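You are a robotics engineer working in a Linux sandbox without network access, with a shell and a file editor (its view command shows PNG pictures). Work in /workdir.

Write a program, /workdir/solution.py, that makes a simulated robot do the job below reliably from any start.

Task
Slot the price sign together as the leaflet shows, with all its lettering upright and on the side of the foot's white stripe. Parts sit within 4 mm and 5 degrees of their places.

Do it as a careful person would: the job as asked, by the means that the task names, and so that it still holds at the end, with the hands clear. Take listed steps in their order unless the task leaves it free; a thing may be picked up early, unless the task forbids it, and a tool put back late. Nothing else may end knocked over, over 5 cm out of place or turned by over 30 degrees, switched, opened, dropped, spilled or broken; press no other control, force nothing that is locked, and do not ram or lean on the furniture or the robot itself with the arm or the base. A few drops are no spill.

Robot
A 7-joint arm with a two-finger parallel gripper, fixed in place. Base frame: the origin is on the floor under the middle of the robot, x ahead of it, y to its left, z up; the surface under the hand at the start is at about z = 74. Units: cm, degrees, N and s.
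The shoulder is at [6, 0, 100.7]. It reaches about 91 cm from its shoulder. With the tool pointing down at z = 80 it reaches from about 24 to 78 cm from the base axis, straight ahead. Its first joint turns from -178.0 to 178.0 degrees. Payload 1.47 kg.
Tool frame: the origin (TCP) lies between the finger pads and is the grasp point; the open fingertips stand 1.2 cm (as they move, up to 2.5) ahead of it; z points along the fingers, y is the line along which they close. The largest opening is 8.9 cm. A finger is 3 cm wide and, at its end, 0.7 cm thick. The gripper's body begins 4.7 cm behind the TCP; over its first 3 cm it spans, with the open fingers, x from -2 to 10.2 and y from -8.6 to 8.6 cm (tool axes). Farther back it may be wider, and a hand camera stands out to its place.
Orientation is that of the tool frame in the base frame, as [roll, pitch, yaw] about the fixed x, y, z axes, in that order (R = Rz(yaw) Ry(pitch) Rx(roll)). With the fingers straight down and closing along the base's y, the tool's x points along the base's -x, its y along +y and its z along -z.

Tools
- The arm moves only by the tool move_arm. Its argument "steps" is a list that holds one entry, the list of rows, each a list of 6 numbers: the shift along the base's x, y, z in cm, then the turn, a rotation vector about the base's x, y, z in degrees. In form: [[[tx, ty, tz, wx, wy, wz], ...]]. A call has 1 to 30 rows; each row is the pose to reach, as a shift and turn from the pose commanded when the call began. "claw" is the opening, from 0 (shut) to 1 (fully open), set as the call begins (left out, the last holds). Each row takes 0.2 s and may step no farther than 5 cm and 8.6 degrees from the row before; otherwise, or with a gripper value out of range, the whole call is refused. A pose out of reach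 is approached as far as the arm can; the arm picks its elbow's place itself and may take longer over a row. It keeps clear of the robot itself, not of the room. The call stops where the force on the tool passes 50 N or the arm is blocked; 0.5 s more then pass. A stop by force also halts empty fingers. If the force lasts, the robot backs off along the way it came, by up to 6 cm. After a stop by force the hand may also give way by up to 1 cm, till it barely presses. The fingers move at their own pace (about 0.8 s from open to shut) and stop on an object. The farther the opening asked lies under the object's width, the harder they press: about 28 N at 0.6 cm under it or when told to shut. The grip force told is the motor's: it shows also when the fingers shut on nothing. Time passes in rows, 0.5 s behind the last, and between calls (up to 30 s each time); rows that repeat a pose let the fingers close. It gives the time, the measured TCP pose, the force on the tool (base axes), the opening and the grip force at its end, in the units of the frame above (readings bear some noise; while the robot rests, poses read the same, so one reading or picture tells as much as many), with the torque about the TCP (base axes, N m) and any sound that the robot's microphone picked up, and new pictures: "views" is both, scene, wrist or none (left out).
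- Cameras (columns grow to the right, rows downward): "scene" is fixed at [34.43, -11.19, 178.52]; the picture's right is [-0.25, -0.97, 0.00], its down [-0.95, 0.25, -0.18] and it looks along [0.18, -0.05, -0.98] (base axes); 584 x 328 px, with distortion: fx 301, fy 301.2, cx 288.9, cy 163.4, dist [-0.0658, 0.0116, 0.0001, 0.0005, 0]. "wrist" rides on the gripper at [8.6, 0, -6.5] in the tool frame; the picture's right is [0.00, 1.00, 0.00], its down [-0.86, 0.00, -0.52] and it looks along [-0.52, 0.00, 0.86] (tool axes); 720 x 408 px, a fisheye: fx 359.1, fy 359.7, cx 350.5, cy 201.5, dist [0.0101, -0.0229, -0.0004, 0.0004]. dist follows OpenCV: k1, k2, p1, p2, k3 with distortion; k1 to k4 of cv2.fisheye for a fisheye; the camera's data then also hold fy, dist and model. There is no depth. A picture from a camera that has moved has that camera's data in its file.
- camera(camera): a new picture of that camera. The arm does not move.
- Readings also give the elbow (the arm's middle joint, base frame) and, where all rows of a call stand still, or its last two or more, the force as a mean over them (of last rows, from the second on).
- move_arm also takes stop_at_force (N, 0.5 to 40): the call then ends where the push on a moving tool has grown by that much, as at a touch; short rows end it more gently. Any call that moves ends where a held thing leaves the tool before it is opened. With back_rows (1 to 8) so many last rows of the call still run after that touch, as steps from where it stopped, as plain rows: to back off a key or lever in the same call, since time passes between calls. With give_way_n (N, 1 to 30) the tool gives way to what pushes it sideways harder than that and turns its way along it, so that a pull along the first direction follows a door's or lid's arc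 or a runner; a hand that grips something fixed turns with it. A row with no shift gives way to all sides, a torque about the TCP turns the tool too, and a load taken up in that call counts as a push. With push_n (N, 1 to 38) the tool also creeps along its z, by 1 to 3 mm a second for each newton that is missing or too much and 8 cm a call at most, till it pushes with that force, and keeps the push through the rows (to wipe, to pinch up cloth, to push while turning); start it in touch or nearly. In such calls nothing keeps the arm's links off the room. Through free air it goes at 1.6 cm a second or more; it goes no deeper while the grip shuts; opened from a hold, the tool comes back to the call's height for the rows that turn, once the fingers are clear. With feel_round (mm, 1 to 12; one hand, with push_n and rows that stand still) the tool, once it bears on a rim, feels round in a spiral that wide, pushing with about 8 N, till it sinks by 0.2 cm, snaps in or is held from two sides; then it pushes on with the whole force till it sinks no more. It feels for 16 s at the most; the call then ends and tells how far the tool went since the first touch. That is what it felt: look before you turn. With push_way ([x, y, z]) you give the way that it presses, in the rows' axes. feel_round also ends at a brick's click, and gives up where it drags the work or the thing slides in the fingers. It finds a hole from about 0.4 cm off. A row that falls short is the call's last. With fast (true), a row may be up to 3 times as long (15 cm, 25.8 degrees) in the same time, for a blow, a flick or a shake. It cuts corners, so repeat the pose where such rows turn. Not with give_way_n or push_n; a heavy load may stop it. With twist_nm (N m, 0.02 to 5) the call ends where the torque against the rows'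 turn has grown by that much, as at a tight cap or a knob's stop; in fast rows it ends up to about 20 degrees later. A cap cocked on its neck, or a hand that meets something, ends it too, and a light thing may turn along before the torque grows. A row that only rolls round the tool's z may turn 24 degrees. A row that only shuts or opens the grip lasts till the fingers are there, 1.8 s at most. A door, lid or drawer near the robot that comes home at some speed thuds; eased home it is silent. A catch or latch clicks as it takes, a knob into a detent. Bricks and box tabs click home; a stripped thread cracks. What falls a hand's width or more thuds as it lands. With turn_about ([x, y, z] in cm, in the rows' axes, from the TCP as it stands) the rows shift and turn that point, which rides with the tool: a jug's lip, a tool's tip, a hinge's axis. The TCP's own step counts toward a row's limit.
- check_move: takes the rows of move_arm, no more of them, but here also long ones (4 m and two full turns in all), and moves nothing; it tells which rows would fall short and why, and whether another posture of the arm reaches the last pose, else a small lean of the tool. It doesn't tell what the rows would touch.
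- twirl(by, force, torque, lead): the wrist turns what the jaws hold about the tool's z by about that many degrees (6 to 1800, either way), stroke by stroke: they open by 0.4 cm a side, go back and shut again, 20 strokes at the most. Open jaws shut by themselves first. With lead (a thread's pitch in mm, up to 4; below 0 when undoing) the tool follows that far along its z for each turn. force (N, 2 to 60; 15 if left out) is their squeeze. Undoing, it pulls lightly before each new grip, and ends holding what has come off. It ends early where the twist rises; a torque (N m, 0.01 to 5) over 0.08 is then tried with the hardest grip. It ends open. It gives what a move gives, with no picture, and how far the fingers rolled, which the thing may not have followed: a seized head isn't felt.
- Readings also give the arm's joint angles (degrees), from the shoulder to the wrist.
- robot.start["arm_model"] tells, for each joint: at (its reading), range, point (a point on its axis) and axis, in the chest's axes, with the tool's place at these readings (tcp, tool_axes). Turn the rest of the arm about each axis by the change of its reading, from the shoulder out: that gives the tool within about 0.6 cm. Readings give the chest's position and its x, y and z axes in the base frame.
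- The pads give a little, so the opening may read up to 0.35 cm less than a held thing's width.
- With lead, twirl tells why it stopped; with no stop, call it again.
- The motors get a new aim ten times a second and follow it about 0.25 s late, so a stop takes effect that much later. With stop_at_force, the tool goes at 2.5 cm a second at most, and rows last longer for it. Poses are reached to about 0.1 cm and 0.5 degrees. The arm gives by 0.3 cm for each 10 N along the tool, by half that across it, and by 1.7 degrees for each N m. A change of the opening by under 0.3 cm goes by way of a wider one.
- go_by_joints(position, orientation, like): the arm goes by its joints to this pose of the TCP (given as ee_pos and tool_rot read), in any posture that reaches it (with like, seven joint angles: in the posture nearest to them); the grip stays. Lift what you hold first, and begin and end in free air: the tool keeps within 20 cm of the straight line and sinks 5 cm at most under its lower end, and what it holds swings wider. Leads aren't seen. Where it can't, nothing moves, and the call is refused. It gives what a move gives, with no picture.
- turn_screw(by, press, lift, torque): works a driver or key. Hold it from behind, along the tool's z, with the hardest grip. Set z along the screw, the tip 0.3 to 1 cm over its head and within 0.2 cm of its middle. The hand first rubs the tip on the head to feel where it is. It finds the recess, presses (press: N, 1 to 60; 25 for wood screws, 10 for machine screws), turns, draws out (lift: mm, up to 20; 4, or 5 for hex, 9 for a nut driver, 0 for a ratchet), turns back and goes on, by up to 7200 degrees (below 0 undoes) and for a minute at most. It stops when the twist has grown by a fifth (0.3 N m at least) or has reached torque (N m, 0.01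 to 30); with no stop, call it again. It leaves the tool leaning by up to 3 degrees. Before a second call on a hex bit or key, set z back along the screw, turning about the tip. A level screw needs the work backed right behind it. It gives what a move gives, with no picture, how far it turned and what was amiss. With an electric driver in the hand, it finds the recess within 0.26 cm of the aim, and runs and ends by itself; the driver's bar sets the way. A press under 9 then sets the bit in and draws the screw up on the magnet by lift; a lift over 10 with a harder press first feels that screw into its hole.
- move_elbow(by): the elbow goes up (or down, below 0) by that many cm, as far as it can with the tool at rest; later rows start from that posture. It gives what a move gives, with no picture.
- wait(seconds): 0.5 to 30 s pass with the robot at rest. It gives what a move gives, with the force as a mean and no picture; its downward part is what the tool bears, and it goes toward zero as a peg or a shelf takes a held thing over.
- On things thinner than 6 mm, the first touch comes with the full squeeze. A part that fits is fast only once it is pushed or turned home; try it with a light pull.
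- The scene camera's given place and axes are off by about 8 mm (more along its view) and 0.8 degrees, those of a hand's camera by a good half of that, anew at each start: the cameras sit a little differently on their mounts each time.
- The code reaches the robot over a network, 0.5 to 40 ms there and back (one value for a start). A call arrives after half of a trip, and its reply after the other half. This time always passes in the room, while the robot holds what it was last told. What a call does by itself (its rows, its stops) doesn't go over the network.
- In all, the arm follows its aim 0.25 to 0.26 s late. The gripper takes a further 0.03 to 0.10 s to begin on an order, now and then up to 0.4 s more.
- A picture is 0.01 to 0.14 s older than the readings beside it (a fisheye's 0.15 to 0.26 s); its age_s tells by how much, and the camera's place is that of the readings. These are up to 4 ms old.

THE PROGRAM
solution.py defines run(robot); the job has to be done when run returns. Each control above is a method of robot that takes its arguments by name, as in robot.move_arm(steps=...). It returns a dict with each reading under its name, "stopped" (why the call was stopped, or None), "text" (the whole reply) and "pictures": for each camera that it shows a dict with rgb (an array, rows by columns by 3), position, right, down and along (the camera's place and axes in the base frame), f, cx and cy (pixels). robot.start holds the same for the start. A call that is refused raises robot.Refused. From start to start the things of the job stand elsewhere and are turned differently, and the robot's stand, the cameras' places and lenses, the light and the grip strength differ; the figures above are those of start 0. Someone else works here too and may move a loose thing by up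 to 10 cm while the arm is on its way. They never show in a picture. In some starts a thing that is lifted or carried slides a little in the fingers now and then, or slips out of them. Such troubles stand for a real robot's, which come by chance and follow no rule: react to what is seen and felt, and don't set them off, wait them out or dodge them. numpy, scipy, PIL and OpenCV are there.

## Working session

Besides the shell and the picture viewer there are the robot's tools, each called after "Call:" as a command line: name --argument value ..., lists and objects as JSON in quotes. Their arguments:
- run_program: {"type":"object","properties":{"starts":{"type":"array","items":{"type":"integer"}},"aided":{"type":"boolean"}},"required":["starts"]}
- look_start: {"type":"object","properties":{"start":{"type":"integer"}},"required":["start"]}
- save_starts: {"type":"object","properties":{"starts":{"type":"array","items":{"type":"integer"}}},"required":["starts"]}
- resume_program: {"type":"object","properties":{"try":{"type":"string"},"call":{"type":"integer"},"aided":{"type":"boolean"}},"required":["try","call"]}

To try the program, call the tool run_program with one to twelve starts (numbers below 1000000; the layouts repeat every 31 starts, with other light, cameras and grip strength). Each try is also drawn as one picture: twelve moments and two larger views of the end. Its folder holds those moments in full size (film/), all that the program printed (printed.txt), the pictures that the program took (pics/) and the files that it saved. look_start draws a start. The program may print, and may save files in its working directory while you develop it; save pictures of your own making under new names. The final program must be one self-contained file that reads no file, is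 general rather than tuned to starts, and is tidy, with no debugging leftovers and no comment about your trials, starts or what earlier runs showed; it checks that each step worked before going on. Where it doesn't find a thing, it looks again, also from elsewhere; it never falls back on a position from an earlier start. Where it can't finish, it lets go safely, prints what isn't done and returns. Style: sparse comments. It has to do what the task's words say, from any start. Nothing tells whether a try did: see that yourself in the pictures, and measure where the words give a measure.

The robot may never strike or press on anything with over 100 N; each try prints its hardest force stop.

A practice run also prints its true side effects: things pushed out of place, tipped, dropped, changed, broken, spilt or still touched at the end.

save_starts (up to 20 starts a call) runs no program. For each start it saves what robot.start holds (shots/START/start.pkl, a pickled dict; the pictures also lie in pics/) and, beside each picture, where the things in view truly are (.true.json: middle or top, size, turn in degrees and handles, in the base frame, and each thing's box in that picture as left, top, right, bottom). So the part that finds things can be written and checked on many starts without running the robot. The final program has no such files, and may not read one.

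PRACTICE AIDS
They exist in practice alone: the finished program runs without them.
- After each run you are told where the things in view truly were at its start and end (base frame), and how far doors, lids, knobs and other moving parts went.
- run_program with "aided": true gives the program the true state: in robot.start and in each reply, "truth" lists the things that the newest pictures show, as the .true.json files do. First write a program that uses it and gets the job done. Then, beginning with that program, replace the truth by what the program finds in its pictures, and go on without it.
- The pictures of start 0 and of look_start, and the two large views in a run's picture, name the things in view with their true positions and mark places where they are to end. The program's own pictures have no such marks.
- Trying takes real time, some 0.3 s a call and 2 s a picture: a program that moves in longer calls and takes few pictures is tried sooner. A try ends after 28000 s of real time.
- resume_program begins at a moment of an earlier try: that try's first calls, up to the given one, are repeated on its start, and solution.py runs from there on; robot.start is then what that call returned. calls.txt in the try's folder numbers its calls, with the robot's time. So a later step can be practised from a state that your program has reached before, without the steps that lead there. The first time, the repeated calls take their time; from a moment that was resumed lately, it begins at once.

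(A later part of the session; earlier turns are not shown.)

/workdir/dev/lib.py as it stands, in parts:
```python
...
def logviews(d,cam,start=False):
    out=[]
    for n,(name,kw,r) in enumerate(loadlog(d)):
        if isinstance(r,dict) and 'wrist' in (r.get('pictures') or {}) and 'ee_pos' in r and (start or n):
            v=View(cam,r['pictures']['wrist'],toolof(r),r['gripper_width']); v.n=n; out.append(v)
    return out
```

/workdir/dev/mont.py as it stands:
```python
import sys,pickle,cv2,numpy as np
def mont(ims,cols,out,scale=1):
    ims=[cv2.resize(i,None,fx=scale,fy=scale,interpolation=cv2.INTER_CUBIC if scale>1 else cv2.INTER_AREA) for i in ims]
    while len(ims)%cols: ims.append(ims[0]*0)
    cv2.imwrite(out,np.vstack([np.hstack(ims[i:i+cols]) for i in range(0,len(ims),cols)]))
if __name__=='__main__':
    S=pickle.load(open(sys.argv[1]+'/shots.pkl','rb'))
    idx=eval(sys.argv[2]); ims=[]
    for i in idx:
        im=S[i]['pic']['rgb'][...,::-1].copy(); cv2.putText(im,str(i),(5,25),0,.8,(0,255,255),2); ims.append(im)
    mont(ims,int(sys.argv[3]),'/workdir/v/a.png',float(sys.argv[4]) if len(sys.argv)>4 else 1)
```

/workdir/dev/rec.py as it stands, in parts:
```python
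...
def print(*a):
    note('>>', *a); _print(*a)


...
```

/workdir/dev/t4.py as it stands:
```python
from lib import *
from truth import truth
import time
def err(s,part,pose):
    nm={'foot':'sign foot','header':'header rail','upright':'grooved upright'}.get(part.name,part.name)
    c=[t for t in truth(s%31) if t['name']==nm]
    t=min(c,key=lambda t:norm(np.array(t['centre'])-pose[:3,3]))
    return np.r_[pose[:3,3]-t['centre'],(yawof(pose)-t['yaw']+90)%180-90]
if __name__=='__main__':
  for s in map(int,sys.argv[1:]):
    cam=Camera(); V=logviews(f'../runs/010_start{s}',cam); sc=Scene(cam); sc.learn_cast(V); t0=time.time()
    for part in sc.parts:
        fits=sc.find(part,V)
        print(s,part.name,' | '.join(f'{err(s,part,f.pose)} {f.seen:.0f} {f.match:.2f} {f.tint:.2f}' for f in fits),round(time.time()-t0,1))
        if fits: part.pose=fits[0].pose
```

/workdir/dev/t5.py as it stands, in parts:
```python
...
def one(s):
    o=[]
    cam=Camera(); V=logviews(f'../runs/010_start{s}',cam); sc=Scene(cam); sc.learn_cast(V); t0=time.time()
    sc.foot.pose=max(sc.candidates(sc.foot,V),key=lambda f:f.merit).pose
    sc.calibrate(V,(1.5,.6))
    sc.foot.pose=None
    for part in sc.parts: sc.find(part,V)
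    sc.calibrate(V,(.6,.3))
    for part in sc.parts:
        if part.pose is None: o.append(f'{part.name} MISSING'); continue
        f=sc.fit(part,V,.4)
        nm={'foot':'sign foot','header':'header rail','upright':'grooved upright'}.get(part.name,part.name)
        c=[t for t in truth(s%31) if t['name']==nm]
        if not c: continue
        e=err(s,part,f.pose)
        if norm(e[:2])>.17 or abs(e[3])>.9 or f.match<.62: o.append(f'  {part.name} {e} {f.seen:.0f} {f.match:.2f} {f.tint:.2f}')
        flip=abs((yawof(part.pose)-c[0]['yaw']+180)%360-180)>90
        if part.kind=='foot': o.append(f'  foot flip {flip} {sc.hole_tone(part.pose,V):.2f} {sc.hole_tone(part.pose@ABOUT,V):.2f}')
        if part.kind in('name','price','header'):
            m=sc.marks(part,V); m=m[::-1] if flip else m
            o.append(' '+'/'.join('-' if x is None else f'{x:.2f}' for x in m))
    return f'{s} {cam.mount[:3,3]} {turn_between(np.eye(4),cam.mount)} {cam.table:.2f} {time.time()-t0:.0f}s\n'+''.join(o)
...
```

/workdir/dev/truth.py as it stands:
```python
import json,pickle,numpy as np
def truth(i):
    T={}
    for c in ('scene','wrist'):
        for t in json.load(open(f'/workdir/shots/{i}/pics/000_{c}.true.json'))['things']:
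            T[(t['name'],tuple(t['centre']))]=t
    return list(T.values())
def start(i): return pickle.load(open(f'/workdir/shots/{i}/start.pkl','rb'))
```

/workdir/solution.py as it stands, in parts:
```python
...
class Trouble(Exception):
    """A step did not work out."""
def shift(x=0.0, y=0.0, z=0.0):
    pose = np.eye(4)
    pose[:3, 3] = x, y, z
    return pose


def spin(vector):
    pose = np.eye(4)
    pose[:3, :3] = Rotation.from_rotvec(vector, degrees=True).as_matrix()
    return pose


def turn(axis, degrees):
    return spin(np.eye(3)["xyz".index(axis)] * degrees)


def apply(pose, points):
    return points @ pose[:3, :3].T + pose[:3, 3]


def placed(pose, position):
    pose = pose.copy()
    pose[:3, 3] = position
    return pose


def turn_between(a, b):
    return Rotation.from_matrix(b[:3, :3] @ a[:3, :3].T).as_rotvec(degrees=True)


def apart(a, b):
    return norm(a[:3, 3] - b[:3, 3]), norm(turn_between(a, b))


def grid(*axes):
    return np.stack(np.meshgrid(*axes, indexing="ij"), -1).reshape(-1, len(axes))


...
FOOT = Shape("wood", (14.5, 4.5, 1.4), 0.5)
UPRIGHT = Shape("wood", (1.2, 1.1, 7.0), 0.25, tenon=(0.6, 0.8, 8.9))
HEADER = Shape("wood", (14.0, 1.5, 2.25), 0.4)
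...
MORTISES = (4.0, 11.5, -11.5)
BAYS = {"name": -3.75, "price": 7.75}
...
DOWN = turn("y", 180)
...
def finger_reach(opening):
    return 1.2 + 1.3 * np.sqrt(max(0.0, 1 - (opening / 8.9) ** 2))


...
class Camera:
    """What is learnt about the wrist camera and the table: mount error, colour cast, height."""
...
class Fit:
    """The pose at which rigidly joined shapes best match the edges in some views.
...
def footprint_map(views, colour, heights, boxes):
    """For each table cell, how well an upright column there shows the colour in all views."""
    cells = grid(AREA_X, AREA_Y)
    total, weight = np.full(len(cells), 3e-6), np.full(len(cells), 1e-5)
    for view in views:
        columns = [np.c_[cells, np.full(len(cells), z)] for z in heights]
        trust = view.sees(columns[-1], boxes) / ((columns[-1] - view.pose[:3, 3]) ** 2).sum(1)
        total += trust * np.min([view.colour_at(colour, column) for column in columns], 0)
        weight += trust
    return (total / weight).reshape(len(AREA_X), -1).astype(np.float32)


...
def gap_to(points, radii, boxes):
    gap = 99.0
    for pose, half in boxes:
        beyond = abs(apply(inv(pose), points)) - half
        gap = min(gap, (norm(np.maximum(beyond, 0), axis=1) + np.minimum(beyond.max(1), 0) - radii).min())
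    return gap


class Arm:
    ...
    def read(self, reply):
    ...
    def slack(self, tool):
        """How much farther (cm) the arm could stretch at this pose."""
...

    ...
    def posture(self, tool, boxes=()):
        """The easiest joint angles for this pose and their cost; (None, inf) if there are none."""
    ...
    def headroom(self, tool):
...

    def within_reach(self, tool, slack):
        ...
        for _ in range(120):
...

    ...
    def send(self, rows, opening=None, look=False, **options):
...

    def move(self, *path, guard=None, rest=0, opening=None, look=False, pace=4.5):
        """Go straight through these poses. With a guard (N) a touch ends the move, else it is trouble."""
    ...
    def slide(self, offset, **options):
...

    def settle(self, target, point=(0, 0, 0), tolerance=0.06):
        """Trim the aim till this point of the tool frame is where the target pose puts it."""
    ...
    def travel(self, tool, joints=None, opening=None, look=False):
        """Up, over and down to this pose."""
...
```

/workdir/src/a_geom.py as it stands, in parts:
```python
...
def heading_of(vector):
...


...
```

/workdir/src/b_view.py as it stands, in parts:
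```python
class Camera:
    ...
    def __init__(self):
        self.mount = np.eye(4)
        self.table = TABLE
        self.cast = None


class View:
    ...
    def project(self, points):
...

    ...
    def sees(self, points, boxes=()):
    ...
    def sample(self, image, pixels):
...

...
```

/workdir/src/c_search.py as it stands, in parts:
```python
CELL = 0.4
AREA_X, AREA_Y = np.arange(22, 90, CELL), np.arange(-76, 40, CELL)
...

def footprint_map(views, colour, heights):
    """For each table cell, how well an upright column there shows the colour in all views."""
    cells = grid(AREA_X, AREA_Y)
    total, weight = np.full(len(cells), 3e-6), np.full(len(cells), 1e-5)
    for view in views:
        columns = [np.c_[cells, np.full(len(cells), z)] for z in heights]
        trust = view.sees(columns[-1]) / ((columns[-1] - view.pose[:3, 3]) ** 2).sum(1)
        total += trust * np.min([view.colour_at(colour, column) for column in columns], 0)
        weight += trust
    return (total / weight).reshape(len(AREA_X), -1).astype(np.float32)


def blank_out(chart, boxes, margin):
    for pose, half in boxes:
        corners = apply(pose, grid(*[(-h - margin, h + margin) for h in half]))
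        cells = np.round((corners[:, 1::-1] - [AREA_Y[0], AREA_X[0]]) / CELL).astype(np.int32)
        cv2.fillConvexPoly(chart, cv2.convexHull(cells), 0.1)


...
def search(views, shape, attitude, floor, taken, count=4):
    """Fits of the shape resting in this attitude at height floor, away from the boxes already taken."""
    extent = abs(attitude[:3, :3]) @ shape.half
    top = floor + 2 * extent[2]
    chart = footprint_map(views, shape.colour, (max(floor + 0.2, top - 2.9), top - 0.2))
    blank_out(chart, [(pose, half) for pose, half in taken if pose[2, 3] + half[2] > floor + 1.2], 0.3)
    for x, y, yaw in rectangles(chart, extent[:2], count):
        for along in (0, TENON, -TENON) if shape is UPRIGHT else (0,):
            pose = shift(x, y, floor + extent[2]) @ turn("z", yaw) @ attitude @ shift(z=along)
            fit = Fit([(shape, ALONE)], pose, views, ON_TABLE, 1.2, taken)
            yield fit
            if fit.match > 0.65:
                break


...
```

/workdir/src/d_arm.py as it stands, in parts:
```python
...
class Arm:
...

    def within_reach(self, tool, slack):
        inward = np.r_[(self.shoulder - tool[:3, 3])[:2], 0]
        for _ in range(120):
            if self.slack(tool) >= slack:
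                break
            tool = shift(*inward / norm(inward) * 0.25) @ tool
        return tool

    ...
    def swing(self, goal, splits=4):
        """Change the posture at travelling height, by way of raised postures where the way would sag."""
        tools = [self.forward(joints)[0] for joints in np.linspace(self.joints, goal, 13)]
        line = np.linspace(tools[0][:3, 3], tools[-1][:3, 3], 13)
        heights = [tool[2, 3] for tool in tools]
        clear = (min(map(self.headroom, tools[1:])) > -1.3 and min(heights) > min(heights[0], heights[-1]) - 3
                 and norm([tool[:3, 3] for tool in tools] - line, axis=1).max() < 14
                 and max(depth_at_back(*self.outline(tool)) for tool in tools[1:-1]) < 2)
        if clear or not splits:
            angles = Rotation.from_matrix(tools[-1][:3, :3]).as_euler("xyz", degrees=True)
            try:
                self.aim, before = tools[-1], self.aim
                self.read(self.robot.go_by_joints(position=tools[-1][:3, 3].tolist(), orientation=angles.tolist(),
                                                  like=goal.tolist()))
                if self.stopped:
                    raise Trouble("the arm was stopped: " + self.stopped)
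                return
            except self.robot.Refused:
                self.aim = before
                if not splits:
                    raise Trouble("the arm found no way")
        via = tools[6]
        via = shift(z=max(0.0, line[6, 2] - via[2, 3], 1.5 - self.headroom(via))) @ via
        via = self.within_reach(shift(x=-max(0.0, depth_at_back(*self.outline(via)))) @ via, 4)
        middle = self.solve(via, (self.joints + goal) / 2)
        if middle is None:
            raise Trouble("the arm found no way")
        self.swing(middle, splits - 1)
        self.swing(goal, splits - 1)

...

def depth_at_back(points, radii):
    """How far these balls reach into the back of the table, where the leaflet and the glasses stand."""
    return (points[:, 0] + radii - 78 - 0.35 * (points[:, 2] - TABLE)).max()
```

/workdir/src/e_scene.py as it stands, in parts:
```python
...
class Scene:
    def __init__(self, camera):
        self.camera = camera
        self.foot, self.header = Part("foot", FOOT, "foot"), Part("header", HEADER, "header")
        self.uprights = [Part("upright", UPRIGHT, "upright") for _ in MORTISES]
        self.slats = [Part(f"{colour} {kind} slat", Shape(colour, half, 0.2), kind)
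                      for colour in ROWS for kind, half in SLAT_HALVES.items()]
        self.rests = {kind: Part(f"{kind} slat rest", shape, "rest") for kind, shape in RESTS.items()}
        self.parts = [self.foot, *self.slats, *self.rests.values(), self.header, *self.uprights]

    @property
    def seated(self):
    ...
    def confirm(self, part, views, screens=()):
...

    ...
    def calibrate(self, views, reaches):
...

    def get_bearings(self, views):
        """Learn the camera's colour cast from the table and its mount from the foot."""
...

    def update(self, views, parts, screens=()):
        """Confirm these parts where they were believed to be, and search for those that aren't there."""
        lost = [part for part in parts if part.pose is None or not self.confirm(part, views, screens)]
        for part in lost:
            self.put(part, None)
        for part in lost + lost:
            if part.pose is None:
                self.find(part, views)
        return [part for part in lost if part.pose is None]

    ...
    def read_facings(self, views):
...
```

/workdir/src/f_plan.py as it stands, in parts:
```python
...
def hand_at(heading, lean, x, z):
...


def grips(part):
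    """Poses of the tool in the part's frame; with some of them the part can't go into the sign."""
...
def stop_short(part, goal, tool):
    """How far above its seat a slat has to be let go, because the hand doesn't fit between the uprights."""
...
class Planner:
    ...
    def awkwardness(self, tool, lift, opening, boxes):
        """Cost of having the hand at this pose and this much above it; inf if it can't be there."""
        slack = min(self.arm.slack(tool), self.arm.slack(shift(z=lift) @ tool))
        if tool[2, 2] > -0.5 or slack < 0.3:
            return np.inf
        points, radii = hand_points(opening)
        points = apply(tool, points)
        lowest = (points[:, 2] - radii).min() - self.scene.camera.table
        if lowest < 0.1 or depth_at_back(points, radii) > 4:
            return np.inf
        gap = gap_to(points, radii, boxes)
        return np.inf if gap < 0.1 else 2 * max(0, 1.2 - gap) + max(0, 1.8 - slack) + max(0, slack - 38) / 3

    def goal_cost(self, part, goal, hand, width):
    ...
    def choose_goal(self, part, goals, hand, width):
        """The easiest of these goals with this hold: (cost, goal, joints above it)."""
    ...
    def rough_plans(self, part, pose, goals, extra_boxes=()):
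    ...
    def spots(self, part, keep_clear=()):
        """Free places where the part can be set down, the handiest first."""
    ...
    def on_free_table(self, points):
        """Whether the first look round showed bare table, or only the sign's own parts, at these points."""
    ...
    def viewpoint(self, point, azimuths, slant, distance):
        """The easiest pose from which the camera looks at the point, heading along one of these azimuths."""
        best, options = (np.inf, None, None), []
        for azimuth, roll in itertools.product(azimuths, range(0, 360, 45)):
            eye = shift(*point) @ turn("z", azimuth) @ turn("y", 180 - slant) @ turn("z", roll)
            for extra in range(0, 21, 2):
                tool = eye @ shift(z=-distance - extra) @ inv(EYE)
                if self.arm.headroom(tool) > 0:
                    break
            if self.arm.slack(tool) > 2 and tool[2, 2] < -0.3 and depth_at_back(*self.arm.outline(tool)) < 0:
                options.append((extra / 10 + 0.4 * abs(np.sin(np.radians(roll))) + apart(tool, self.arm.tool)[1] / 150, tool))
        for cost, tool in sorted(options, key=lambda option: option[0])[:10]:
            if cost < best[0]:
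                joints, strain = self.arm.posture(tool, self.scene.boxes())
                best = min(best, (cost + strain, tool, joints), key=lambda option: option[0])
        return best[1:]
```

```bash
cd /workdir && python3 - <<'EOF'
p='src/e_scene.py'; s=open(p).read()
s=s.replace('''    def update(self''','''    def chart_table(self, views):
        """Mark the table that is bare, or will be once the sign's parts are taken off it."""
        chart = footprint_map(views, "table", [self.camera.table])
        blank_out(chart, self.boxes(), 2.5, 1.0)
        self.free = cv2.erode(cv2.medianBlur(np.uint8(chart > 0.5), 3), np.ones((7, 7), np.uint8)) > 0

    def update(self''')
s=s.replace('''*self.rests.values(), self.header, *self.uprights]
''','''*self.rests.values(), self.header, *self.uprights]
        self.free = None
''')
open(p,'w').write(s)
p='src/c_search.py'; s=open(p).read()
s=s.replace("def blank_out(chart, boxes, margin):","def blank_out(chart, boxes, margin, value):").replace("cv2.convexHull(cells), 0.1)","cv2.convexHull(cells), value)").replace("floor + 1.2], 0.3)","floor + 1.2], 0.3, 0.1)")
open(p,'w').write(s)
EOF
cat > src/g_job.py <<'EOF'


WIDE = 8.9
TOURS = (
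    (((60, 14, 118), 0, 31), ((58, -34, 118), 0, 31), ((55, -36, 106), -90, 0), ((50, 10, 106), 70, 0)),
    (((44, 20, 112), 30, 35), ((64, -10, 112), 0, 31), ((42, -40, 112), -40, 35), ((40, -8, 114), -70, 20)),
    (((56, 0, 124), -90, 31), ((52, -46, 114), -20, 25), ((52, 28, 114), 40, 25)),
)
TRIES = 5


class Job:
    def __init__(self, robot):
        self.camera = Camera()
        self.arm, self.scene = Arm(robot, self.camera), Scene(self.camera)
        self.planner = Planner(self.arm, self.scene)
        self.held = self.hold = self.bias = self.width = None
        slats = [([slat], shift(BAYS[slat.kind], 0, FOOT.half[2] + (2 * (i // 2) + 1) * slat.shape.half[2]))
                 for i, slat in enumerate(self.scene.slats)]
        self.steps = [(self.scene.uprights, shift(x, 0, FOOT.half[2] + UPRIGHT.half[2])) for x in MORTISES]
        self.steps += slats + [([self.scene.header], shift(z=FOOT.half[2] + 2 * UPRIGHT.half[2] + HEADER.half[2]))]

    # Looking

    @property
    def screens(self):
        return [(self.arm.tool @ self.hold, half) for half in self.held.shape.boxes[:2]] if self.held else []

    def look_from(self, position, heading, lean):
        tool = turn("z", heading + 180) @ turn("y", lean) @ DOWN
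        tool = placed(tool, position - tool[:3, :3] @ EYE[:3, 3])
        tool = self.arm.within_reach(shift(z=max(0.0, 0.5 - self.arm.headroom(tool))) @ tool, 3)
        return self.arm.travel(tool, opening=None if self.held else WIDE, look=True)

    def look_at(self, point, azimuths, slant, distance):
        tool, joints = self.planner.viewpoint(point, azimuths, slant, distance)
        return [] if tool is None else [self.arm.travel(tool, joints, None if self.held else WIDE, look=True)]

    def survey(self):
        """Look round till every part is found."""
        scene = self.scene
        for tour in TOURS:
            views = [self.look_from(*stop) for stop in tour]
            first = scene.free is None
            if first:
                scene.get_bearings(views)
            lost = scene.update(views, [p for p in scene.parts if p.place is None and p is not self.held])
            if first and scene.foot.pose is not None:
                scene.calibrate(views, (0.6, 0.3))
                lost = scene.update(views, lost)
                scene.chart_table(views)
            scene.read_facings(views)
            note('survey', [(p.name[:8], None if p.pose is None else (p.pose[:3, 3], round(heading_of(p.pose[:2, 0])))) for p in scene.parts], self.camera.mount[:3, 3], self.camera.table)
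            if all(part.kind == "rest" for part in lost):
                return
        if scene.foot.pose is None:
            raise Trouble("the foot is not to be found")

    def read_facing(self, part):
        for aside, way in itertools.product((0, 35), (0, 180)):
            if part.facing_known:
                return
            front = heading_of(part.pose[:2, 1] * np.sign(part.pose[:2, 1] @ part.pose[:2, 3]))
            views = self.look_at(part.pose[:3, 3], [front + way + aside, front + way - aside - 15], 38, 26)
            if views and not self.scene.confirm(part, views):
                raise Trouble(f"the {part.name} is no longer where it was")
            self.scene.read_facings(views)
        if not part.facing_known:
            raise Trouble(f"the lettering of the {part.name} can't be made out")

    def see_held(self, view, hold):
        """Fit the held part, which can only slide and swivel between the pads."""
        best = None
        for reach, angle in ((0.15, 0), (0.7, 0), (1.0, -8), (1.0, 8), (1.5, -20), (1.5, 20)):
            pose = view.tool @ turn("y", angle) @ hold
            fit = Fit([(self.held.shape, ALONE)], pose, [view], (1, 0.1, 1, 0.3, 6, 0.3), reach, axes=view.tool)
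            best = fit if best is None or fit.match > best.match + 0.05 else best
            if best.match > 0.8:
                break
        note('held', self.held.name, best.change, best.doubt, f'{best.seen:.0f} {best.match:.2f} {best.tint:.2f}')
        return inv(view.tool) @ best.pose if best.good else None

    def check_hold(self, view):
        if abs(self.arm.opening - self.width) > 0.35:
            raise Trouble(f"the {self.held.name} is out of the fingers")
        seen = self.see_held(view, inv(self.bias) @ self.hold)
        if seen is not None:
            distance, angle = apart(self.bias @ seen, self.hold)
            if distance > 0.12 or angle > 0.7:
                note('SLID', distance, angle)
                self.hold = self.bias @ seen
        self.arm.load = apply(self.hold, self.held.shape.corners)

    # Taking and putting

    def take(self, part, goals):
        """Pick the part up with a hold that suits one of the goals; False if there is no such hold."""
        arm = self.arm
        for _ in range(3):
            plan = self.planner.plan(part, goals)
            if plan is None:
                return False
            note('plan', part.name, round(plan.cost, 2), plan.grip.pose[:3, 2], plan.grip.pose[:3, 3], turn_between(ALONE, plan.rock), plan.opening, plan.joints)
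            planned, tool = part.pose, part.pose @ plan.rock @ plan.grip.pose
            back, up = {"header": (7, 19), "upright": (0, 8)}.get(part.kind, (0, 6.5))
            lookout = shift(*tool[:2, 0] * back, up) @ tool
            lookout = arm.within_reach(lookout, min(2.0, arm.slack(tool)))
            view = arm.travel(lookout, plan.joints, plan.opening, look=True)
            if not self.scene.confirm(part, [view]):
                raise Trouble(f"the {part.name} is no longer where it was")
            distance, angle = apart(planned, part.pose)
            note('hover', part.pose[:3, 3] - planned[:3, 3], angle)
            if distance < 0.5 and angle < 3:
                break
        pose = part.pose @ plan.rock
        tool = pose @ plan.grip.pose
        above = arm.within_reach(tool @ shift(z=-4) if part.kind != "upright" else shift(z=4) @ tool, 0.3)
        arm.move(above)
        arm.settle(above, tolerance=0.15)
        arm.move(shift(z=0.15) @ tool, guard=4)
        if arm.stopped:
            arm.move(above)
            raise Trouble(f"the fingers met something on the way to the {part.name}")
        arm.settle(tool)
        view = arm.grip(0, look=True)
        if abs(arm.opening - plan.grip.width) > 0.15 + 0.03 * plan.grip.width:
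            arm.grip(plan.opening)
            arm.move(above)
            raise Trouble(f"the fingers did not get the {part.name} squarely")
        self.held, self.width, part.pose = part, arm.opening, None
        self.hold = self.squared(inv(arm.tool) @ pose)
        self.source = pose
        seen = self.see_held(view, self.hold)
        self.bias = ALONE
        if seen is not None:
            distance, angle = apart(seen, self.hold)
            note('bias', seen[:3, 3] - self.hold[:3, 3], turn_between(self.hold, seen))
            if distance < 0.4 and angle < 2:
                self.bias = self.hold @ inv(seen)
            else:
                self.hold = self.squared(seen)
        arm.load = apply(self.hold, part.shape.corners)
        arm.slide(pose[:3, :3] @ [0, 0, 1.5] if part.kind in BAYS else (0, 0, 1.5), pace=1)
        return True

    @staticmethod
    def squared(hold):
        """The hold as the closed pads force it: centred between them and flat against them."""
        axis = hold[:3, abs(hold[1, :3]).argmax()]
        hold = spin(np.degrees(np.cross(axis, [0, np.sign(axis[1]), 0]))) @ hold
        return shift(y=-hold[1, 3]) @ hold

    def tip_over(self, goal):
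        """The held part's lowest middle point in the tool frame, and its offset from where the goal has it."""
        down = -goal.pose[2, :3] * np.max(self.held.shape.boxes, 0)
        tip = apply(self.hold, down)
        return tip, apply(self.arm.tool, tip) - apply(goal.pose, down)

    def put(self, goals):
        """Carry the held part to the easiest of the goals, lower it in and let go. goals is a function."""
        arm, part = self.arm, self.held
        offsets = [(0, 0), (0, 0), (0.3, 0), (-0.3, 0), (0, 0.3), (0, -0.3), (0.65, 0), (-0.65, 0), (1, 0), (-1, 0)]
        above = None
        for offset in offsets:
            _, goal, joints = self.planner.choose_goal(part, goals(), inv(self.hold), self.width)
            if goal is None:
                raise Trouble(f"the {part.name} can't be brought to its place")
            lookout = arm.within_reach(shift(z=goal.depth + 3) @ goal.pose @ inv(self.hold), 0.5)
            if above is not None and apart(above, lookout)[0] < 5 and apart(above, lookout)[1] < 15:
                view = arm.move(lookout, look=True)
            else:
                view = arm.travel(lookout, joints, look=True)
            self.check_hold(view)
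            if goal.seat:
                before = self.scene.foot.pose
                fit = self.scene.fit(self.scene.foot, [view], 0.4, screens=self.screens)
                note('sign', fit.change, fit.doubt, f'{fit.seen:.0f} {fit.match:.2f} {fit.tint:.2f}')
                if not fit.good:
                    self.find_sign()
                    above = None
                    continue
                if apart(before, fit.pose)[0] > 0.3 or above is not None:
                    self.scene.put(self.scene.foot, fit.pose)
                    goal = goal._replace(pose=fit.pose @ inv(before) @ goal.pose)
            goal = goal._replace(pose=shift(*goal.pose[:3, :2] @ offset) @ goal.pose)
            above = shift(z=goal.depth + 0.5) @ goal.pose @ inv(self.hold)
            if self.lower(goal, above):
                arm.grip(min(8.8, self.width + (1.2 if part.kind in BAYS else 2)))
                self.held, arm.load = None, np.zeros((0, 3))
                part.pose = goal.pose
                arm.move(shift(z=max(0.0, 3.5 - goal.depth)) @ above)
                return goal
            arm.move(above)
        raise Trouble(f"the {part.name} would not go in")

    def lower(self, goal, above):
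        """Feel the held part down into its socket; False if it stands on the rim or misses it."""
        arm = self.arm
        short = stop_short(self.held, goal, goal.pose @ inv(self.hold))
        arm.move(above)
        arm.settle(above, self.tip_over(goal)[0], 0.05)
        arm.slide((0, 0, -min(1.2, goal.depth + 0.5)), guard=3, pace=0.25)
        for _ in range(8):
            height = self.tip_over(goal)[1][2]
            note('lower', self.tip_over(goal)[1], arm.force, bool(arm.stopped))
            if arm.stopped and height > short + 0.25:
                if height > goal.depth - 0.15:
                    return False
                arm.slide((0, 0, -0.3), rest=3)
                aside = np.clip(arm.force[:2] * 0.05, -0.2, 0.2)
                note('  push', arm.force)
                arm.slide((*aside, 0.15), rest=1)
            elif arm.stopped or (short and height < short + 0.25):
                return True
            elif height < -0.4:
                return False
            height = self.tip_over(goal)[1][2]
            if height > short + 1.2:
                arm.slide((0, 0, short + 0.7 - height), guard=4)
            else:
                arm.slide((0, 0, (short or -0.6) - height), guard=5 if goal.seat else 2.5, pace=0.3)
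        return False

    def find_sign(self):
        foot = self.scene.foot
        views = self.look_at(foot.pose[:3, 3], range(0, 360, 45), 15, 40)
        if self.scene.update(views, [foot], self.screens):
            self.survey()

    def set_aside(self, part, spots):
        if not self.take(part, spots):
            raise Trouble(f"the {part.name} is out of reach")
        self.put(lambda: spots)

    # The foot

    def sign_cost(self, foot):
        """How awkward the steps that are left would be with the foot at this pose."""
        worst = 0
        for parts, place in self.steps[len(self.scene.seated):][::-1]:
            part = parts[0]
            worst = max(worst, min(grip.cost + self.planner.goal_cost(part, goal, grip.pose, grip.width)
                                   for goal in seat_goals(part, foot, place) for grip in grips(part) if grip.seats))
            if worst == np.inf:
                break
        return worst

    def hook(self, foot, side):
        """The tool with a finger corner at the mouth of each of the two close mortises."""
        return foot @ hand_at(side, 45, 0, FOOT.half[2]) @ shift(1.5, 0, -finger_reach(6.7)) if False else (
            foot @ shift(BAYS["price"], 0, FOOT.half[2]) @ hand_at(side, 45, 0, 0) @ shift(1.5, 0, -finger_reach(6.7)))

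    def foot_moves(self, boxes):
        """Poses to which the foot can be drawn with nothing in its way, the nearest first."""
        foot = self.scene.foot.pose
        toward = heading_of(self.arm.shoulder - foot[:3, 3])
        rim = FOOT.edges[FOOT.edges[:, 0, 2] == FOOT.half[2], 0][::2] * [1, 1, 0]
        least = min(1.2, gap_to(apply(foot, rim), 0, boxes) - 0.3)
        moves = grid(np.arange(2.0, 24, 1.5), (0, -25, 25, -50, 50, -85, 85, 180), (0, -12, 12, -25, 25))
        for distance, way, yaw in sorted(moves, key=lambda move: move[0] + abs(move[2]) / 5):
            step = (turn("z", toward + way) @ shift(distance))[:3, 3]
            path = [shift(*step * k) @ foot @ turn("z", yaw * k) for k in (0.25, 0.5, 0.75, 1)]
            if (self.arm.slack(path[-1] @ shift(7.75, 0, 24) @ DOWN) > -3 and self.planner.on_free_table(apply(path[-1], rim * 0.8))
                    and all(gap_to(apply(pose, rim), least, boxes) > 0 for pose in path)):
                yield path[-1]

    def draw_foot_near(self):
        scene, arm, planner = self.scene, self.arm, self.planner
        for _ in range(4):
            cost = self.sign_cost(scene.foot.pose)
            note('sign cost', cost)
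            if cost < 1.6 or scene.seated:
                return
            boxes = scene.boxes(scene.foot)
            target = next((pose for pose in self.foot_moves(boxes) if self.sign_cost(pose) < 0.5), None)
            if target is None:
                target = next((pose for pose in self.foot_moves(scene.boxes(scene.foot, scene.header))
                               if self.sign_cost(pose) < 0.5), None)
                if target is None:
                    return
                self.set_aside(scene.header, planner.spots(scene.header, [(target, FOOT.half + 2)]))
                continue
            note('drag to', target[:3, 3], heading_of(target[:2, 0]))
            side = min((90, -90), key=lambda side: sum(
                planner.awkwardness(self.hook(pose, side), 2, 6.7, boxes) + arm.posture(self.hook(pose, side))[1]
                for pose in (scene.foot.pose, target)))
            view = arm.travel(arm.within_reach(shift(z=12) @ self.hook(scene.foot.pose, side), 1), opening=6.7, look=True)
            before = scene.foot.pose
            if not scene.confirm(scene.foot, [view]) or apart(before, scene.foot.pose)[0] > 1:
                raise Trouble("the foot is no longer where it was")
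            above = shift(z=0.8) @ self.hook(scene.foot.pose, side)
            arm.move(above)
            arm.settle(above)
            arm.slide((0, 0, -2.2), guard=3, pace=0.4)
            if arm.stopped and arm.tool[2, 3] < above[2, 3] - 1.3:
                arm.grip(5.7)
                grasp = arm.aim
                arm.move(target @ inv(scene.foot.pose) @ arm.aim, guard=20, pace=0.6)
                scene.put(scene.foot, arm.tool @ inv(grasp) @ scene.foot.pose)
                arm.grip(6.7)
            arm.slide((0, 0, 3))
            self.find_sign()

    # The steps

    def fetch(self, parts, place):
        """End with one of these parts in the hand, held so that it can go to its place."""
        scene, planner = self.scene, self.planner
        for _ in range(3):
            loose = [part for part in parts if part.place is None and part.pose is not None]
            if not loose:
                raise Trouble(f"the {parts[0].name} is not to be found")
            goals = seat_goals(loose[0], scene.foot.pose, place)
            costs = [getattr(planner.plan(part, goals), "cost", np.inf) for part in loose] if loose[1:] else [0]
            if loose[1:]:
                costs = [cost + gap_to(part.pose[None, :3, 3], 0, scene.foot.boxes) / 10 for cost, part in zip(costs, loose)]
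            part = loose[int(np.argmin(costs))]
            self.read_facing(part)
            if self.take(part, goals):
                return part
            self.set_aside(part, [spot for spot in planner.spots(part) if planner.rough_plans(part, spot.pose, goals)][:8])
        raise Trouble(f"the {parts[0].name} can't be taken")

    def inspect(self, parts):
        """Look at the sign from its front or back and check that these parts sit in their places."""
        scene, foot = self.scene, self.scene.foot
        front = heading_of(foot.pose[:2, 1])
        views = self.look_at(apply(foot.pose, np.array([0, 0, 7.0])), front + grid((0, 180), (0, -30, 30)).sum(1), 40, 32)
        if not scene.confirm(foot, views):
            raise Trouble("the sign is not as it should be")
        for part in parts:
            fits = [Fit([(part.shape, ALONE)], part.pose, views, (0.5, 0.05, 2, 1, 2, 1), reach, scene.boxes(part), foot.pose)
                    for reach in (0.3, 1.0)]
            fit = max(fits, key=lambda fit: fit.match)
            note('inspect', part.name, fit.change, f'{fit.seen:.0f} {fit.match:.2f} {fit.tint:.2f}', foot.pose[:3, 3], round(heading_of(foot.pose[:2, 0]), 1))

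    def install(self, parts, place):
        scene = self.scene
        self.draw_foot_near()
        part = self.held or self.fetch(parts, place)
        goal = self.put(lambda: seat_goals(part, scene.foot.pose, place))
        part.place = place
        scene.put(scene.foot, scene.foot.pose)
        self.arm.ceiling = max(self.arm.ceiling, part.pose[2, 3] + part.shape.boxes[-1][2] + 2.5)
        self.inspect([part])

    def recover(self):
        arm = self.arm
        if self.held:
            arm.send([np.zeros(6)] * 2)
            if abs(arm.opening - self.width) > 0.35:
                self.held, arm.load = None, np.zeros((0, 3))
        self.survey()

    def run(self):
        self.survey()
        troubles = 0
        while len(self.scene.seated) < len(self.steps):
            try:
                self.install(*self.steps[len(self.scene.seated)])
            except Trouble as trouble:
                print("Trouble:", trouble, self.arm.robot.log[-1][2]['clock'] if 'clock' in self.arm.robot.log[-1][2] else '')
                troubles += 1
                if troubles > 3:
                    return
                self.recover()
        self.inspect(self.scene.seated)
        print("done")


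def run(robot):
    Job(robot).run()
EOF
cat > build.sh <<'EOF'
cd /workdir; cat src/[a-y]*.py dev/rec.py > solution.py; python3 -m py_compile solution.py; rm -rf __pycache__
EOF
cat >> dev/lib.py <<'EOF'
def note(*a): print(*a)
EOF
sh build.sh
```

```text
(no output)
```

```bash
cd /workdir/dev && cat > p1.py <<'EOF'
from lib import *
from truth import truth,start
import time,lib
from multiprocessing import Pool
class R:
    Refused=Exception
def scene_from_truth(job,s):
    sc=job.scene; ups=list(sc.uprights); seen=set()
    for t in truth(s):
        T=shift(*t['centre'])@turn('z',t['yaw']); n=t['name']
        if n=='grooved upright':
            if ups: p=ups.pop(); p.pose=T@turn('x',90)
        else:
            for p in sc.parts:
                if p.name=={'sign foot':'foot','header rail':'header'}.get(n,n): p.pose=T
    order={'name':dict(red=-1,yellow=0,blue=1),'price':dict(yellow=-1,blue=0,red=1)}
    for k in order:
        sl=[p for p in sc.slats if p.kind==k]; kn=[p for p in sl if p.pose is not None]
        if kn:
            mid=kn[0].pose@shift(y=-5.5*order[k][kn[0].shape.colour])
            for p in sl: p.pose=mid@shift(y=5.5*order[k][p.shape.colour])
            sc.rests[k].pose=shift(z=-2.1)@mid
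    for p in sc.parts: p.facing_known=True
    sc.free=np.zeros((len(AREA_X),len(AREA_Y)),bool); sc.free[(AREA_X>28)&(AREA_X<79)]=True
    ymin=min(p.pose[1,3] for p in sc.uprights if p.pose is not None)-4
    sc.free[:,AREA_Y<ymin]=False; sc.free[:,AREA_Y>sc.rests['name'].pose[1,3]+8]=False
def one(s):
    out=[]; r=R(); r.start=start(s); job=Job(r); scene_from_truth(job,s); sc=job.scene; pl=job.planner; t0=time.time()
    def take(part,goals):
        plan=pl.plan(part,goals)
        if plan is None: return False
        job.held,job.hold,job.width=part,inv(plan.grip.pose),plan.grip.width
        rk=round(norm(turn_between(ALONE,plan.rock))); ln=round(np.degrees(np.arccos(min(1,abs(plan.grip.pose[2,2])))))
        out.append(f'{part.name[0]}{part.kind[0]}{plan.cost:.1f}'+(f'r{rk}' if rk else '')+(f'l{ln}' if ln not in(0,45) else '')+('T' if plan.opening-plan.grip.width<2 else ''))
        part.pose=None
        return True
    def put(goals):
        c,g,j=pl.choose_goal(job.held,goals(),inv(job.hold),job.width)
        job.held.pose=g.pose; job.held=None
        if not g.seat: out.append('>aside')
        return g
    job.take,job.put=take,put
    try:
        c=job.sign_cost(sc.foot.pose); out.append(f'[{c:.1f}]')
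        for _ in range(2):
          if c>=1.6:
            tg=next((p for p in job.foot_moves(sc.boxes(sc.foot)) if job.sign_cost(p)<.5),None)
            if tg is None:
                tg=next((p for p in job.foot_moves(sc.boxes(sc.foot,sc.header)) if job.sign_cost(p)<.5),None)
                if tg is None: out.append('NODRAG'); break
                job.set_aside(sc.header,pl.spots(sc.header,[(tg,FOOT.half+2)])); continue
            hk=[sum(pl.awkwardness(job.hook(p,side),2,6.7,sc.boxes(sc.foot))+job.arm.posture(job.hook(p,side))[1] for p in (sc.foot.pose,tg)) for side in(90,-90)]
            out.append(f'drag{tg[:2,3]-sc.foot.pose[:2,3]}{turn_between(sc.foot.pose,tg)[2]:.0f} hook{min(hk):.1f}'); sc.foot.pose=tg; break
        for parts,place in job.steps:
            if all(p.pose is None or p.place is not None for p in parts): out.append('?'); [p for p in parts if p.place is None][0].place=place; sc.put(sc.foot,sc.foot.pose); continue
            part=job.fetch(parts,place); put(lambda:seat_goals(part,sc.foot.pose,place)); part.place=place; sc.put(sc.foot,sc.foot.pose)
    except Trouble as e: out.append('TROUBLE '+str(e))
    return f'{s} {time.time()-t0:.0f}s '+' '.join(out)
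if __name__=='__main__':
  with Pool(2) as p:
    for r in p.imap(one,list(map(int,sys.argv[1:])) or range(31)): print(r,flush=True)
EOF
export OMP_NUM_THREADS=1 OPENBLAS_NUM_THREADS=1; python3 p1.py
```

```text
0 10s [0.0] uu1.1 uu1.1 uu1.0 bn0.2 bp0.2 rn0.6 rp0.2 yn0.3 yp0.2 hh0.4
1 8s [0.0] uu0.7 uu0.8 uu3.1l35 bn0.2 bp0.3 rn0.3 rp1.3r5 yn0.2 yp0.3 hh0.2
2 10s [1.9] drag[-1.92  0.57]0 hook0.5 uu1.0 uu2.2 uu3.1 bn0.8 bp0.4 rn0.9 rp2.0r5 yn0.8 yp0.4 hh0.2
3 11s [0.0] uu1.2 uu0.9 uu1.3 bn0.2 bp0.2 rn2.3 rp0.2 yn0.4 yp0.2 hh0.2
4 9s [0.0] uu1.1 uu1.1 uu1.2 bn0.3 bp0.3 rn0.4 rp0.3 yn0.3 yp0.3 hh0.4
5 10s [0.0] uu1.1l35 uu1.7 uu1.3l35 bn0.2 bp0.2 rn0.3 rp1.2r5 yn0.2 yp0.2 hh0.7
6 10s [0.0] uu0.8 uu1.1 uu0.9 bn0.2 bp0.2 rn0.3 rp0.3 yn0.3 yp0.2 hh0.3
7 8s [0.0] uu0.7 uu1.4 uu0.9 bn0.4 bp0.5 rn0.5 rp2.3r9 yn0.4 yp0.5 hh0.6
8 7s [0.0] uu2.0 uu0.9 uu1.1 bn0.2 bp1.3r5 rn0.3 TROUBLE the red price slat is out of reach
9 10s [0.0] uu1.4 uu1.3 uu1.2 bn0.3 bp0.6 rn0.5 rp0.3 yn0.4 yp0.3 hh0.6
10 9s [0.0] uu1.3 uu1.4 uu0.9 bn0.4 bp0.4 rn0.6 rp1.4r5 yn0.4 yp0.4 hh0.5
11 9s [0.0] uu0.6 uu0.4 uu0.7 bn0.4 bp1.7 rn0.5 rp1.8l20 >aside rp0.4 yn0.4 yp0.6 hh0.5
12 9s [0.0] uu1.5 uu1.2 uu0.9 bn0.3 bp0.3 rn0.4 rp0.4 yn0.4 yp0.3 hh0.9
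13 9s [0.0] uu1.2 uu1.4 uu3.6l55 bn0.4 bp0.5 rn0.5 rp0.5 yn0.4 yp0.5 hh0.5
14 10s [0.0] uu2.1l55 uu0.5 uu0.7 bn0.6 bp1.0 rn0.7 rp3.7r9 yn0.6 yp0.4 hh1.0
15 9s [0.7] uu1.2 uu1.6 uu0.8 bn1.8 bp1.3 rn1.8 rp4.0r9 yn1.8 yp0.9 hh0.3
16 8s [0.8] uu1.2 uu1.1 uu1.3 bn0.4 bp2.0l12 rn0.9 rp2.0l12 yn0.5 yp2.0l12 hh0.4
17 9s [0.0] uu1.2 uu0.9 uu1.5 bn0.2 bp0.2 rn1.5 rp2.0r9 yn0.4 yp0.2 hh0.5
18 10s [1.5] uu0.7 uu0.8 uu1.1 bn0.3 bp1.7l12 rn0.5 rp1.7l12 yn0.4 yp1.7l12 hh0.8
19 10s [1.4] uu1.2 uu0.8 uu1.3 bn0.4 bp3.3l12 rn0.4 rp5.1r9l12 yn0.4 yp2.3l12 hh0.4
20 7s [1.5] uu0.8 uu0.9 uu1.2 bn0.4 bp2.7l12 rn0.5 TROUBLE the red price slat is out of reach
21 9s [inf] drag[-4.83  1.28]0 hook0.8 uu1.2 uu0.9 uu0.9 bn0.3 bp1.2 rn0.5 rp1.3 yn0.3 yp1.2 hh0.3
22 9s [0.0] uu0.6 uu0.6 uu0.7 bn0.5 bp0.4 rn0.7 rp2.2r9 yn0.5 yp0.4 hh1.2l15
23 7s [0.0] uu0.5 uu0.7 uu0.5 bn0.3 bp0.3 rn0.3 rp2.1r9 yn0.3 yp0.2 hh0.7
24 8s [1.2] uu0.7 uu1.0 uu1.1 bn0.3 bp1.8l12 rn0.5 rp3.6r9l12 yn0.3 yp2.7r5l12 hh0.7
25 9s [0.0] uu0.4 uu0.8 uu0.6 bn0.4 bp0.4 rn0.5 rp1.6r5 yn0.4 yp0.4 hh0.3
26 8s [0.0] uu1.1 uu1.0 uu1.0 bn0.3 bp0.3 rn0.5 rp0.3 yn0.3 yp0.3 hh0.3
27 10s [0.0] uu0.6 uu3.1 uu0.5 bn0.6 bp1.5r5 rn0.7 rp1.8l20 >aside rp0.6 yn0.6 yp0.5 hh2.3
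28 7s [0.0] uu1.1 uu2.3 uu3.5l55 bn0.4 bp0.4 rn0.5 rp2.0l12 yn0.4 yp0.4 hh0.4
29 9s [0.0] uu0.9 uu0.6 uu0.8 bn0.5 bp0.7 rn0.6 rp0.7 yn0.5 yp0.7 hh0.6
30 9s [0.0] uu0.5 uu0.8 uu1.0 bn0.4 bp0.4 rn0.5 rp2.3r9 yn0.4 yp0.4 hh0.6
```

```bash
cd /workdir && python3 - <<'EOF'
p='src/c_search.py'; s=open(p).read()
s=s.replace("def footprint_map(views, colour, heights):","def footprint_map(views, colour, heights, boxes=()):").replace("view.sees(columns[-1])","view.sees(columns[-1], boxes)")
open(p,'w').write(s)
p='src/e_scene.py'; s=open(p).read()
i=s.index('    def chart_table'); j=s.index('    def update(self')
s=s[:i]+'''    def chart_table(self, views):
        """Mark the table that is free of other things, and where these begin at its back."""
        chart = footprint_map(views, "table", [self.camera.table], [(pose, half + 0.5) for pose, half in self.boxes()])
        taken = cv2.medianBlur(np.uint8(chart < 0.25), 3)
        blank_out(chart, self.boxes(), 2.5, 1.0)
        self.free = cv2.erode(np.uint8(chart > 0.5) & 1 - taken, np.ones((5, 5), np.uint8)) > 0
        solid = cv2.morphologyEx(taken, cv2.MORPH_OPEN, np.ones((5, 5), np.uint8)) & (AREA_X > 74)[:, None]
        front = np.where(solid, AREA_X[:, None], 86.5).min(0).clip(76, 86.5)
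        self.camera.back = cv2.erode(front[None], np.ones((1, 11), np.uint8))[0] - 0.5

'''+s[j:]
open(p,'w').write(s)
p='src/b_view.py'; s=open(p).read()
s=s.replace('''        self.cast = None
''','''        self.cast = None
        self.back = np.full(len(AREA_Y), 78.0)
''')
open(p,'w').write(s)
p='src/d_arm.py'; s=open(p).read()
i=s.index('\n\ndef depth_at_back')
s=s[:i]
s=s.replace('''    def within_reach(self''','''    def depth_at_back(self, points, radii):
        """How far these balls reach into the back of the table, where the leaflet and the glasses stand."""
        limit = np.interp(points[:, 1], AREA_Y, self.camera.back) + 0.3 * (points[:, 2] - self.camera.table)
        return (points[:, 0] + radii - limit).max()

    def within_reach(self''').replace('max(depth_at_back','max(self.depth_at_back').replace('0.0, depth_at_back','0.0, self.depth_at_back')
open(p,'w').write(s)
p='src/f_plan.py'; s=open(p).read()
s=s.replace('depth_at_back(points, radii) > 4','self.arm.depth_at_back(points, radii) > 0').replace('and depth_at_back(*','and self.arm.depth_at_back(*')
open(p,'w').write(s)
p='src/g_job.py'; s=open(p).read()
s=s.replace('''        return foot @ hand_at(side, 45, 0, FOOT.half[2]) @ shift(1.5, 0, -finger_reach(6.7)) if False else (
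            foot @ shift(BAYS["price"], 0, FOOT.half[2]) @ hand_at(side, 45, 0, 0) @ shift(1.5, 0, -finger_reach(6.7)))
''','''        return foot @ shift(BAYS["price"], 0, FOOT.half[2]) @ hand_at(side, 45, 0, 0) @ shift(1.5, 0, -finger_reach(6.7))
''')
s=s.replace('''    def draw_foot_near(self):''','''    def better_foot_pose(self, boxes):
        for pose in self.foot_moves(boxes):
            short = pose[:3, 3] - self.scene.foot.pose[:3, 3]
            if self.sign_cost(shift(*-1.5 * short / norm(short)) @ pose) < 0.2 and self.sign_cost(pose) < 0.2:
                return pose
        return None

    def draw_foot_near(self):''')
s=s.replace('''            target = next((pose for pose in self.foot_moves(boxes) if self.sign_cost(pose) < 0.5), None)
''','''            target = self.better_foot_pose(boxes)
''').replace('''                target = next((pose for pose in self.foot_moves(scene.boxes(scene.foot, scene.header))
                               if self.sign_cost(pose) < 0.5), None)
''','''                target = self.better_foot_pose(scene.boxes(scene.foot, scene.header))
''').replace('cost < 1.6 or','cost < 0.6 or')
open(p,'w').write(s)
p='dev/p1.py'; s=open(p).read()
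s=s.replace('c>=1.6','c>=.6').replace("next((p for p in job.foot_moves(sc.boxes(sc.foot)) if job.sign_cost(p)<.5),None)","job.better_foot_pose(sc.boxes(sc.foot))").replace("next((p for p in job.foot_moves(sc.boxes(sc.foot,sc.header)) if job.sign_cost(p)<.5),None)","job.better_foot_pose(sc.boxes(sc.foot,sc.header))")
s=s.replace("def one(s)","    job.camera.back=np.where(AREA_Y>sc.rests['price'].pose[1,3]-6,86,78.7)\ndef one(s)")
open(p,'w').write(s)
EOF
cd dev; cat > t6.py <<'EOF'
from t4 import *
from multiprocessing import Pool
def one(s):
    cam=Camera(); V=logviews(f'../runs/010_start{s}',cam); sc=Scene(cam); sc.get_bearings(V)
    lost=sc.update(V,sc.parts); sc.calibrate(V,(.6,.3)); lost=sc.update(V,lost); sc.chart_table(V); sc.read_facings(V)
    print(s,[p.name for p in lost],[int(p.facing_known) for p in sc.parts],cam.mount[:3,3],cam.table)
    cells=grid(AREA_X,AREA_Y,[74]); v=V[0]; im=np.zeros((len(cells),3))
    for v in V[1::-1]:
        m=v.sees(cells)&((cells[:,1]>-14)|(v is V[1])); im[m]=v.sample(v.rgb,v.project(cells[m]))
    im=im.reshape(len(AREA_X),-1,3)[...,::-1].copy(); im[~sc.free]*=[1,.6,1]
    for j,x in enumerate(cam.back): im[int((x-AREA_X[0])/CELL),j]=(0,0,255)
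    return np.clip(im[::-1,::-1],0,255).astype('u1')
with Pool(2) as p: mont(p.map(one,list(map(int,sys.argv[1:]))),2,'../v/a.png',2)
EOF
export OMP_NUM_THREADS=1 OPENBLAS_NUM_THREADS=1; python3 t6.py 8 14 21 27 30 11; python3 p1.py 2 8 15 16 18 19 20 21 24 27 22
```

```text
14 [] [1, 0, 0, 0, 0, 0, 0, 1, 1, 1, 1, 1, 1] [ 0.1  -0.41  0.36] 74.03258498199492
27 ['red name slat'] [1, 0, 0, 0, 0, 0, 0, 1, 1, 0, 1, 1, 1] [-0.01  0.3   0.22] 74.06384308525557
11 [] [1, 0, 0, 0, 0, 0, 0, 1, 1, 0, 1, 1, 1] [ 0.07 -0.09  0.29] 74.05580492990651
8 [] [1, 0, 0, 0, 0, 0, 0, 1, 1, 0, 1, 1, 1] [-0.04  0.09  0.52] 74.12041781091146
21 [] [1, 0, 0, 0, 0, 0, 0, 1, 1, 0, 1, 1, 1] [ 0.04 -0.22 -0.9 ] 74.06795740820749
30 ['yellow name slat'] [1, 0, 0, 0, 0, 0, 0, 1, 1, 0, 1, 1, 1] [-0.07  0.38 -1.27] 73.95237077356197
2 10s [1.9] drag[-3.36  0.99]0 hook0.5 uu1.1 uu2.2 uu3.1 bn0.4 bp0.4 rn0.5 rp2.0r5 yn0.5 yp0.4 hh0.2
8 9s [0.0] uu2.0 uu0.9 uu1.1 bn0.2 bp1.3r5 rn0.3 rp3.0l20T >aside rp0.2 yn0.2 yp0.2 hh0.2
15 11s [0.7] drag[-3.48  0.38]0 hook0.5 uu1.1 uu1.8 uu0.8 bn0.4 bp0.9 rn0.4 rp3.6r9 yn0.4 yp0.4 hh0.3
16 9s [0.8] drag[-3.34  1.03]0 hook0.5 uu1.2 uu1.1 uu1.3 bn0.4 bp0.5 rn0.9 rp0.4 yn0.5 yp0.4 hh0.4
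18 15s [1.5] drag[-4.72  1.65]0 hook1.2 uu0.7 uu0.8 uu1.0 bn0.3 bp0.2 rn0.5 rp0.2 yn0.3 yp0.2 hh0.8
19 10s [1.4] drag[-3.48  0.41]0 hook0.6 uu1.3 uu0.8 uu1.1 bn0.4 bp0.5 rn0.4 rp2.6r9 yn0.4 yp0.5 hh0.4
20 12s [1.5] drag[-3.35  1.01]-12 hook0.9 uu1.0 uu1.0 uu1.1 bn0.3 bp0.4 rn0.4 rp3.0r9 yn0.4 yp0.4 hh0.5
21 12s [inf] drag[-7.74  2.04]0 hook0.8 uu1.3 uu0.9 uu1.0 bn0.3 bp0.2 rn0.4 rp0.2 yn0.3 yp0.6 hh0.3
24 11s [1.2] drag[-3.36  0.98]0 hook1.2 uu0.8 uu1.0 uu1.2 bn0.3 bp0.2 rn0.5 rp2.6r9 yn0.3 yp0.2 hh0.7
27 11s [0.0] uu0.6 uu3.1 uu0.5 bn0.6 bp1.5r5 rn0.7 rp1.8l20 >aside rp0.6 yn0.6 yp0.5 hh2.3
22 9s [0.0] uu0.6 uu0.6 uu0.7 bn0.5 bp0.4 rn0.7 rp2.9r9 yn0.5 yp0.4 hh4.0r9
```

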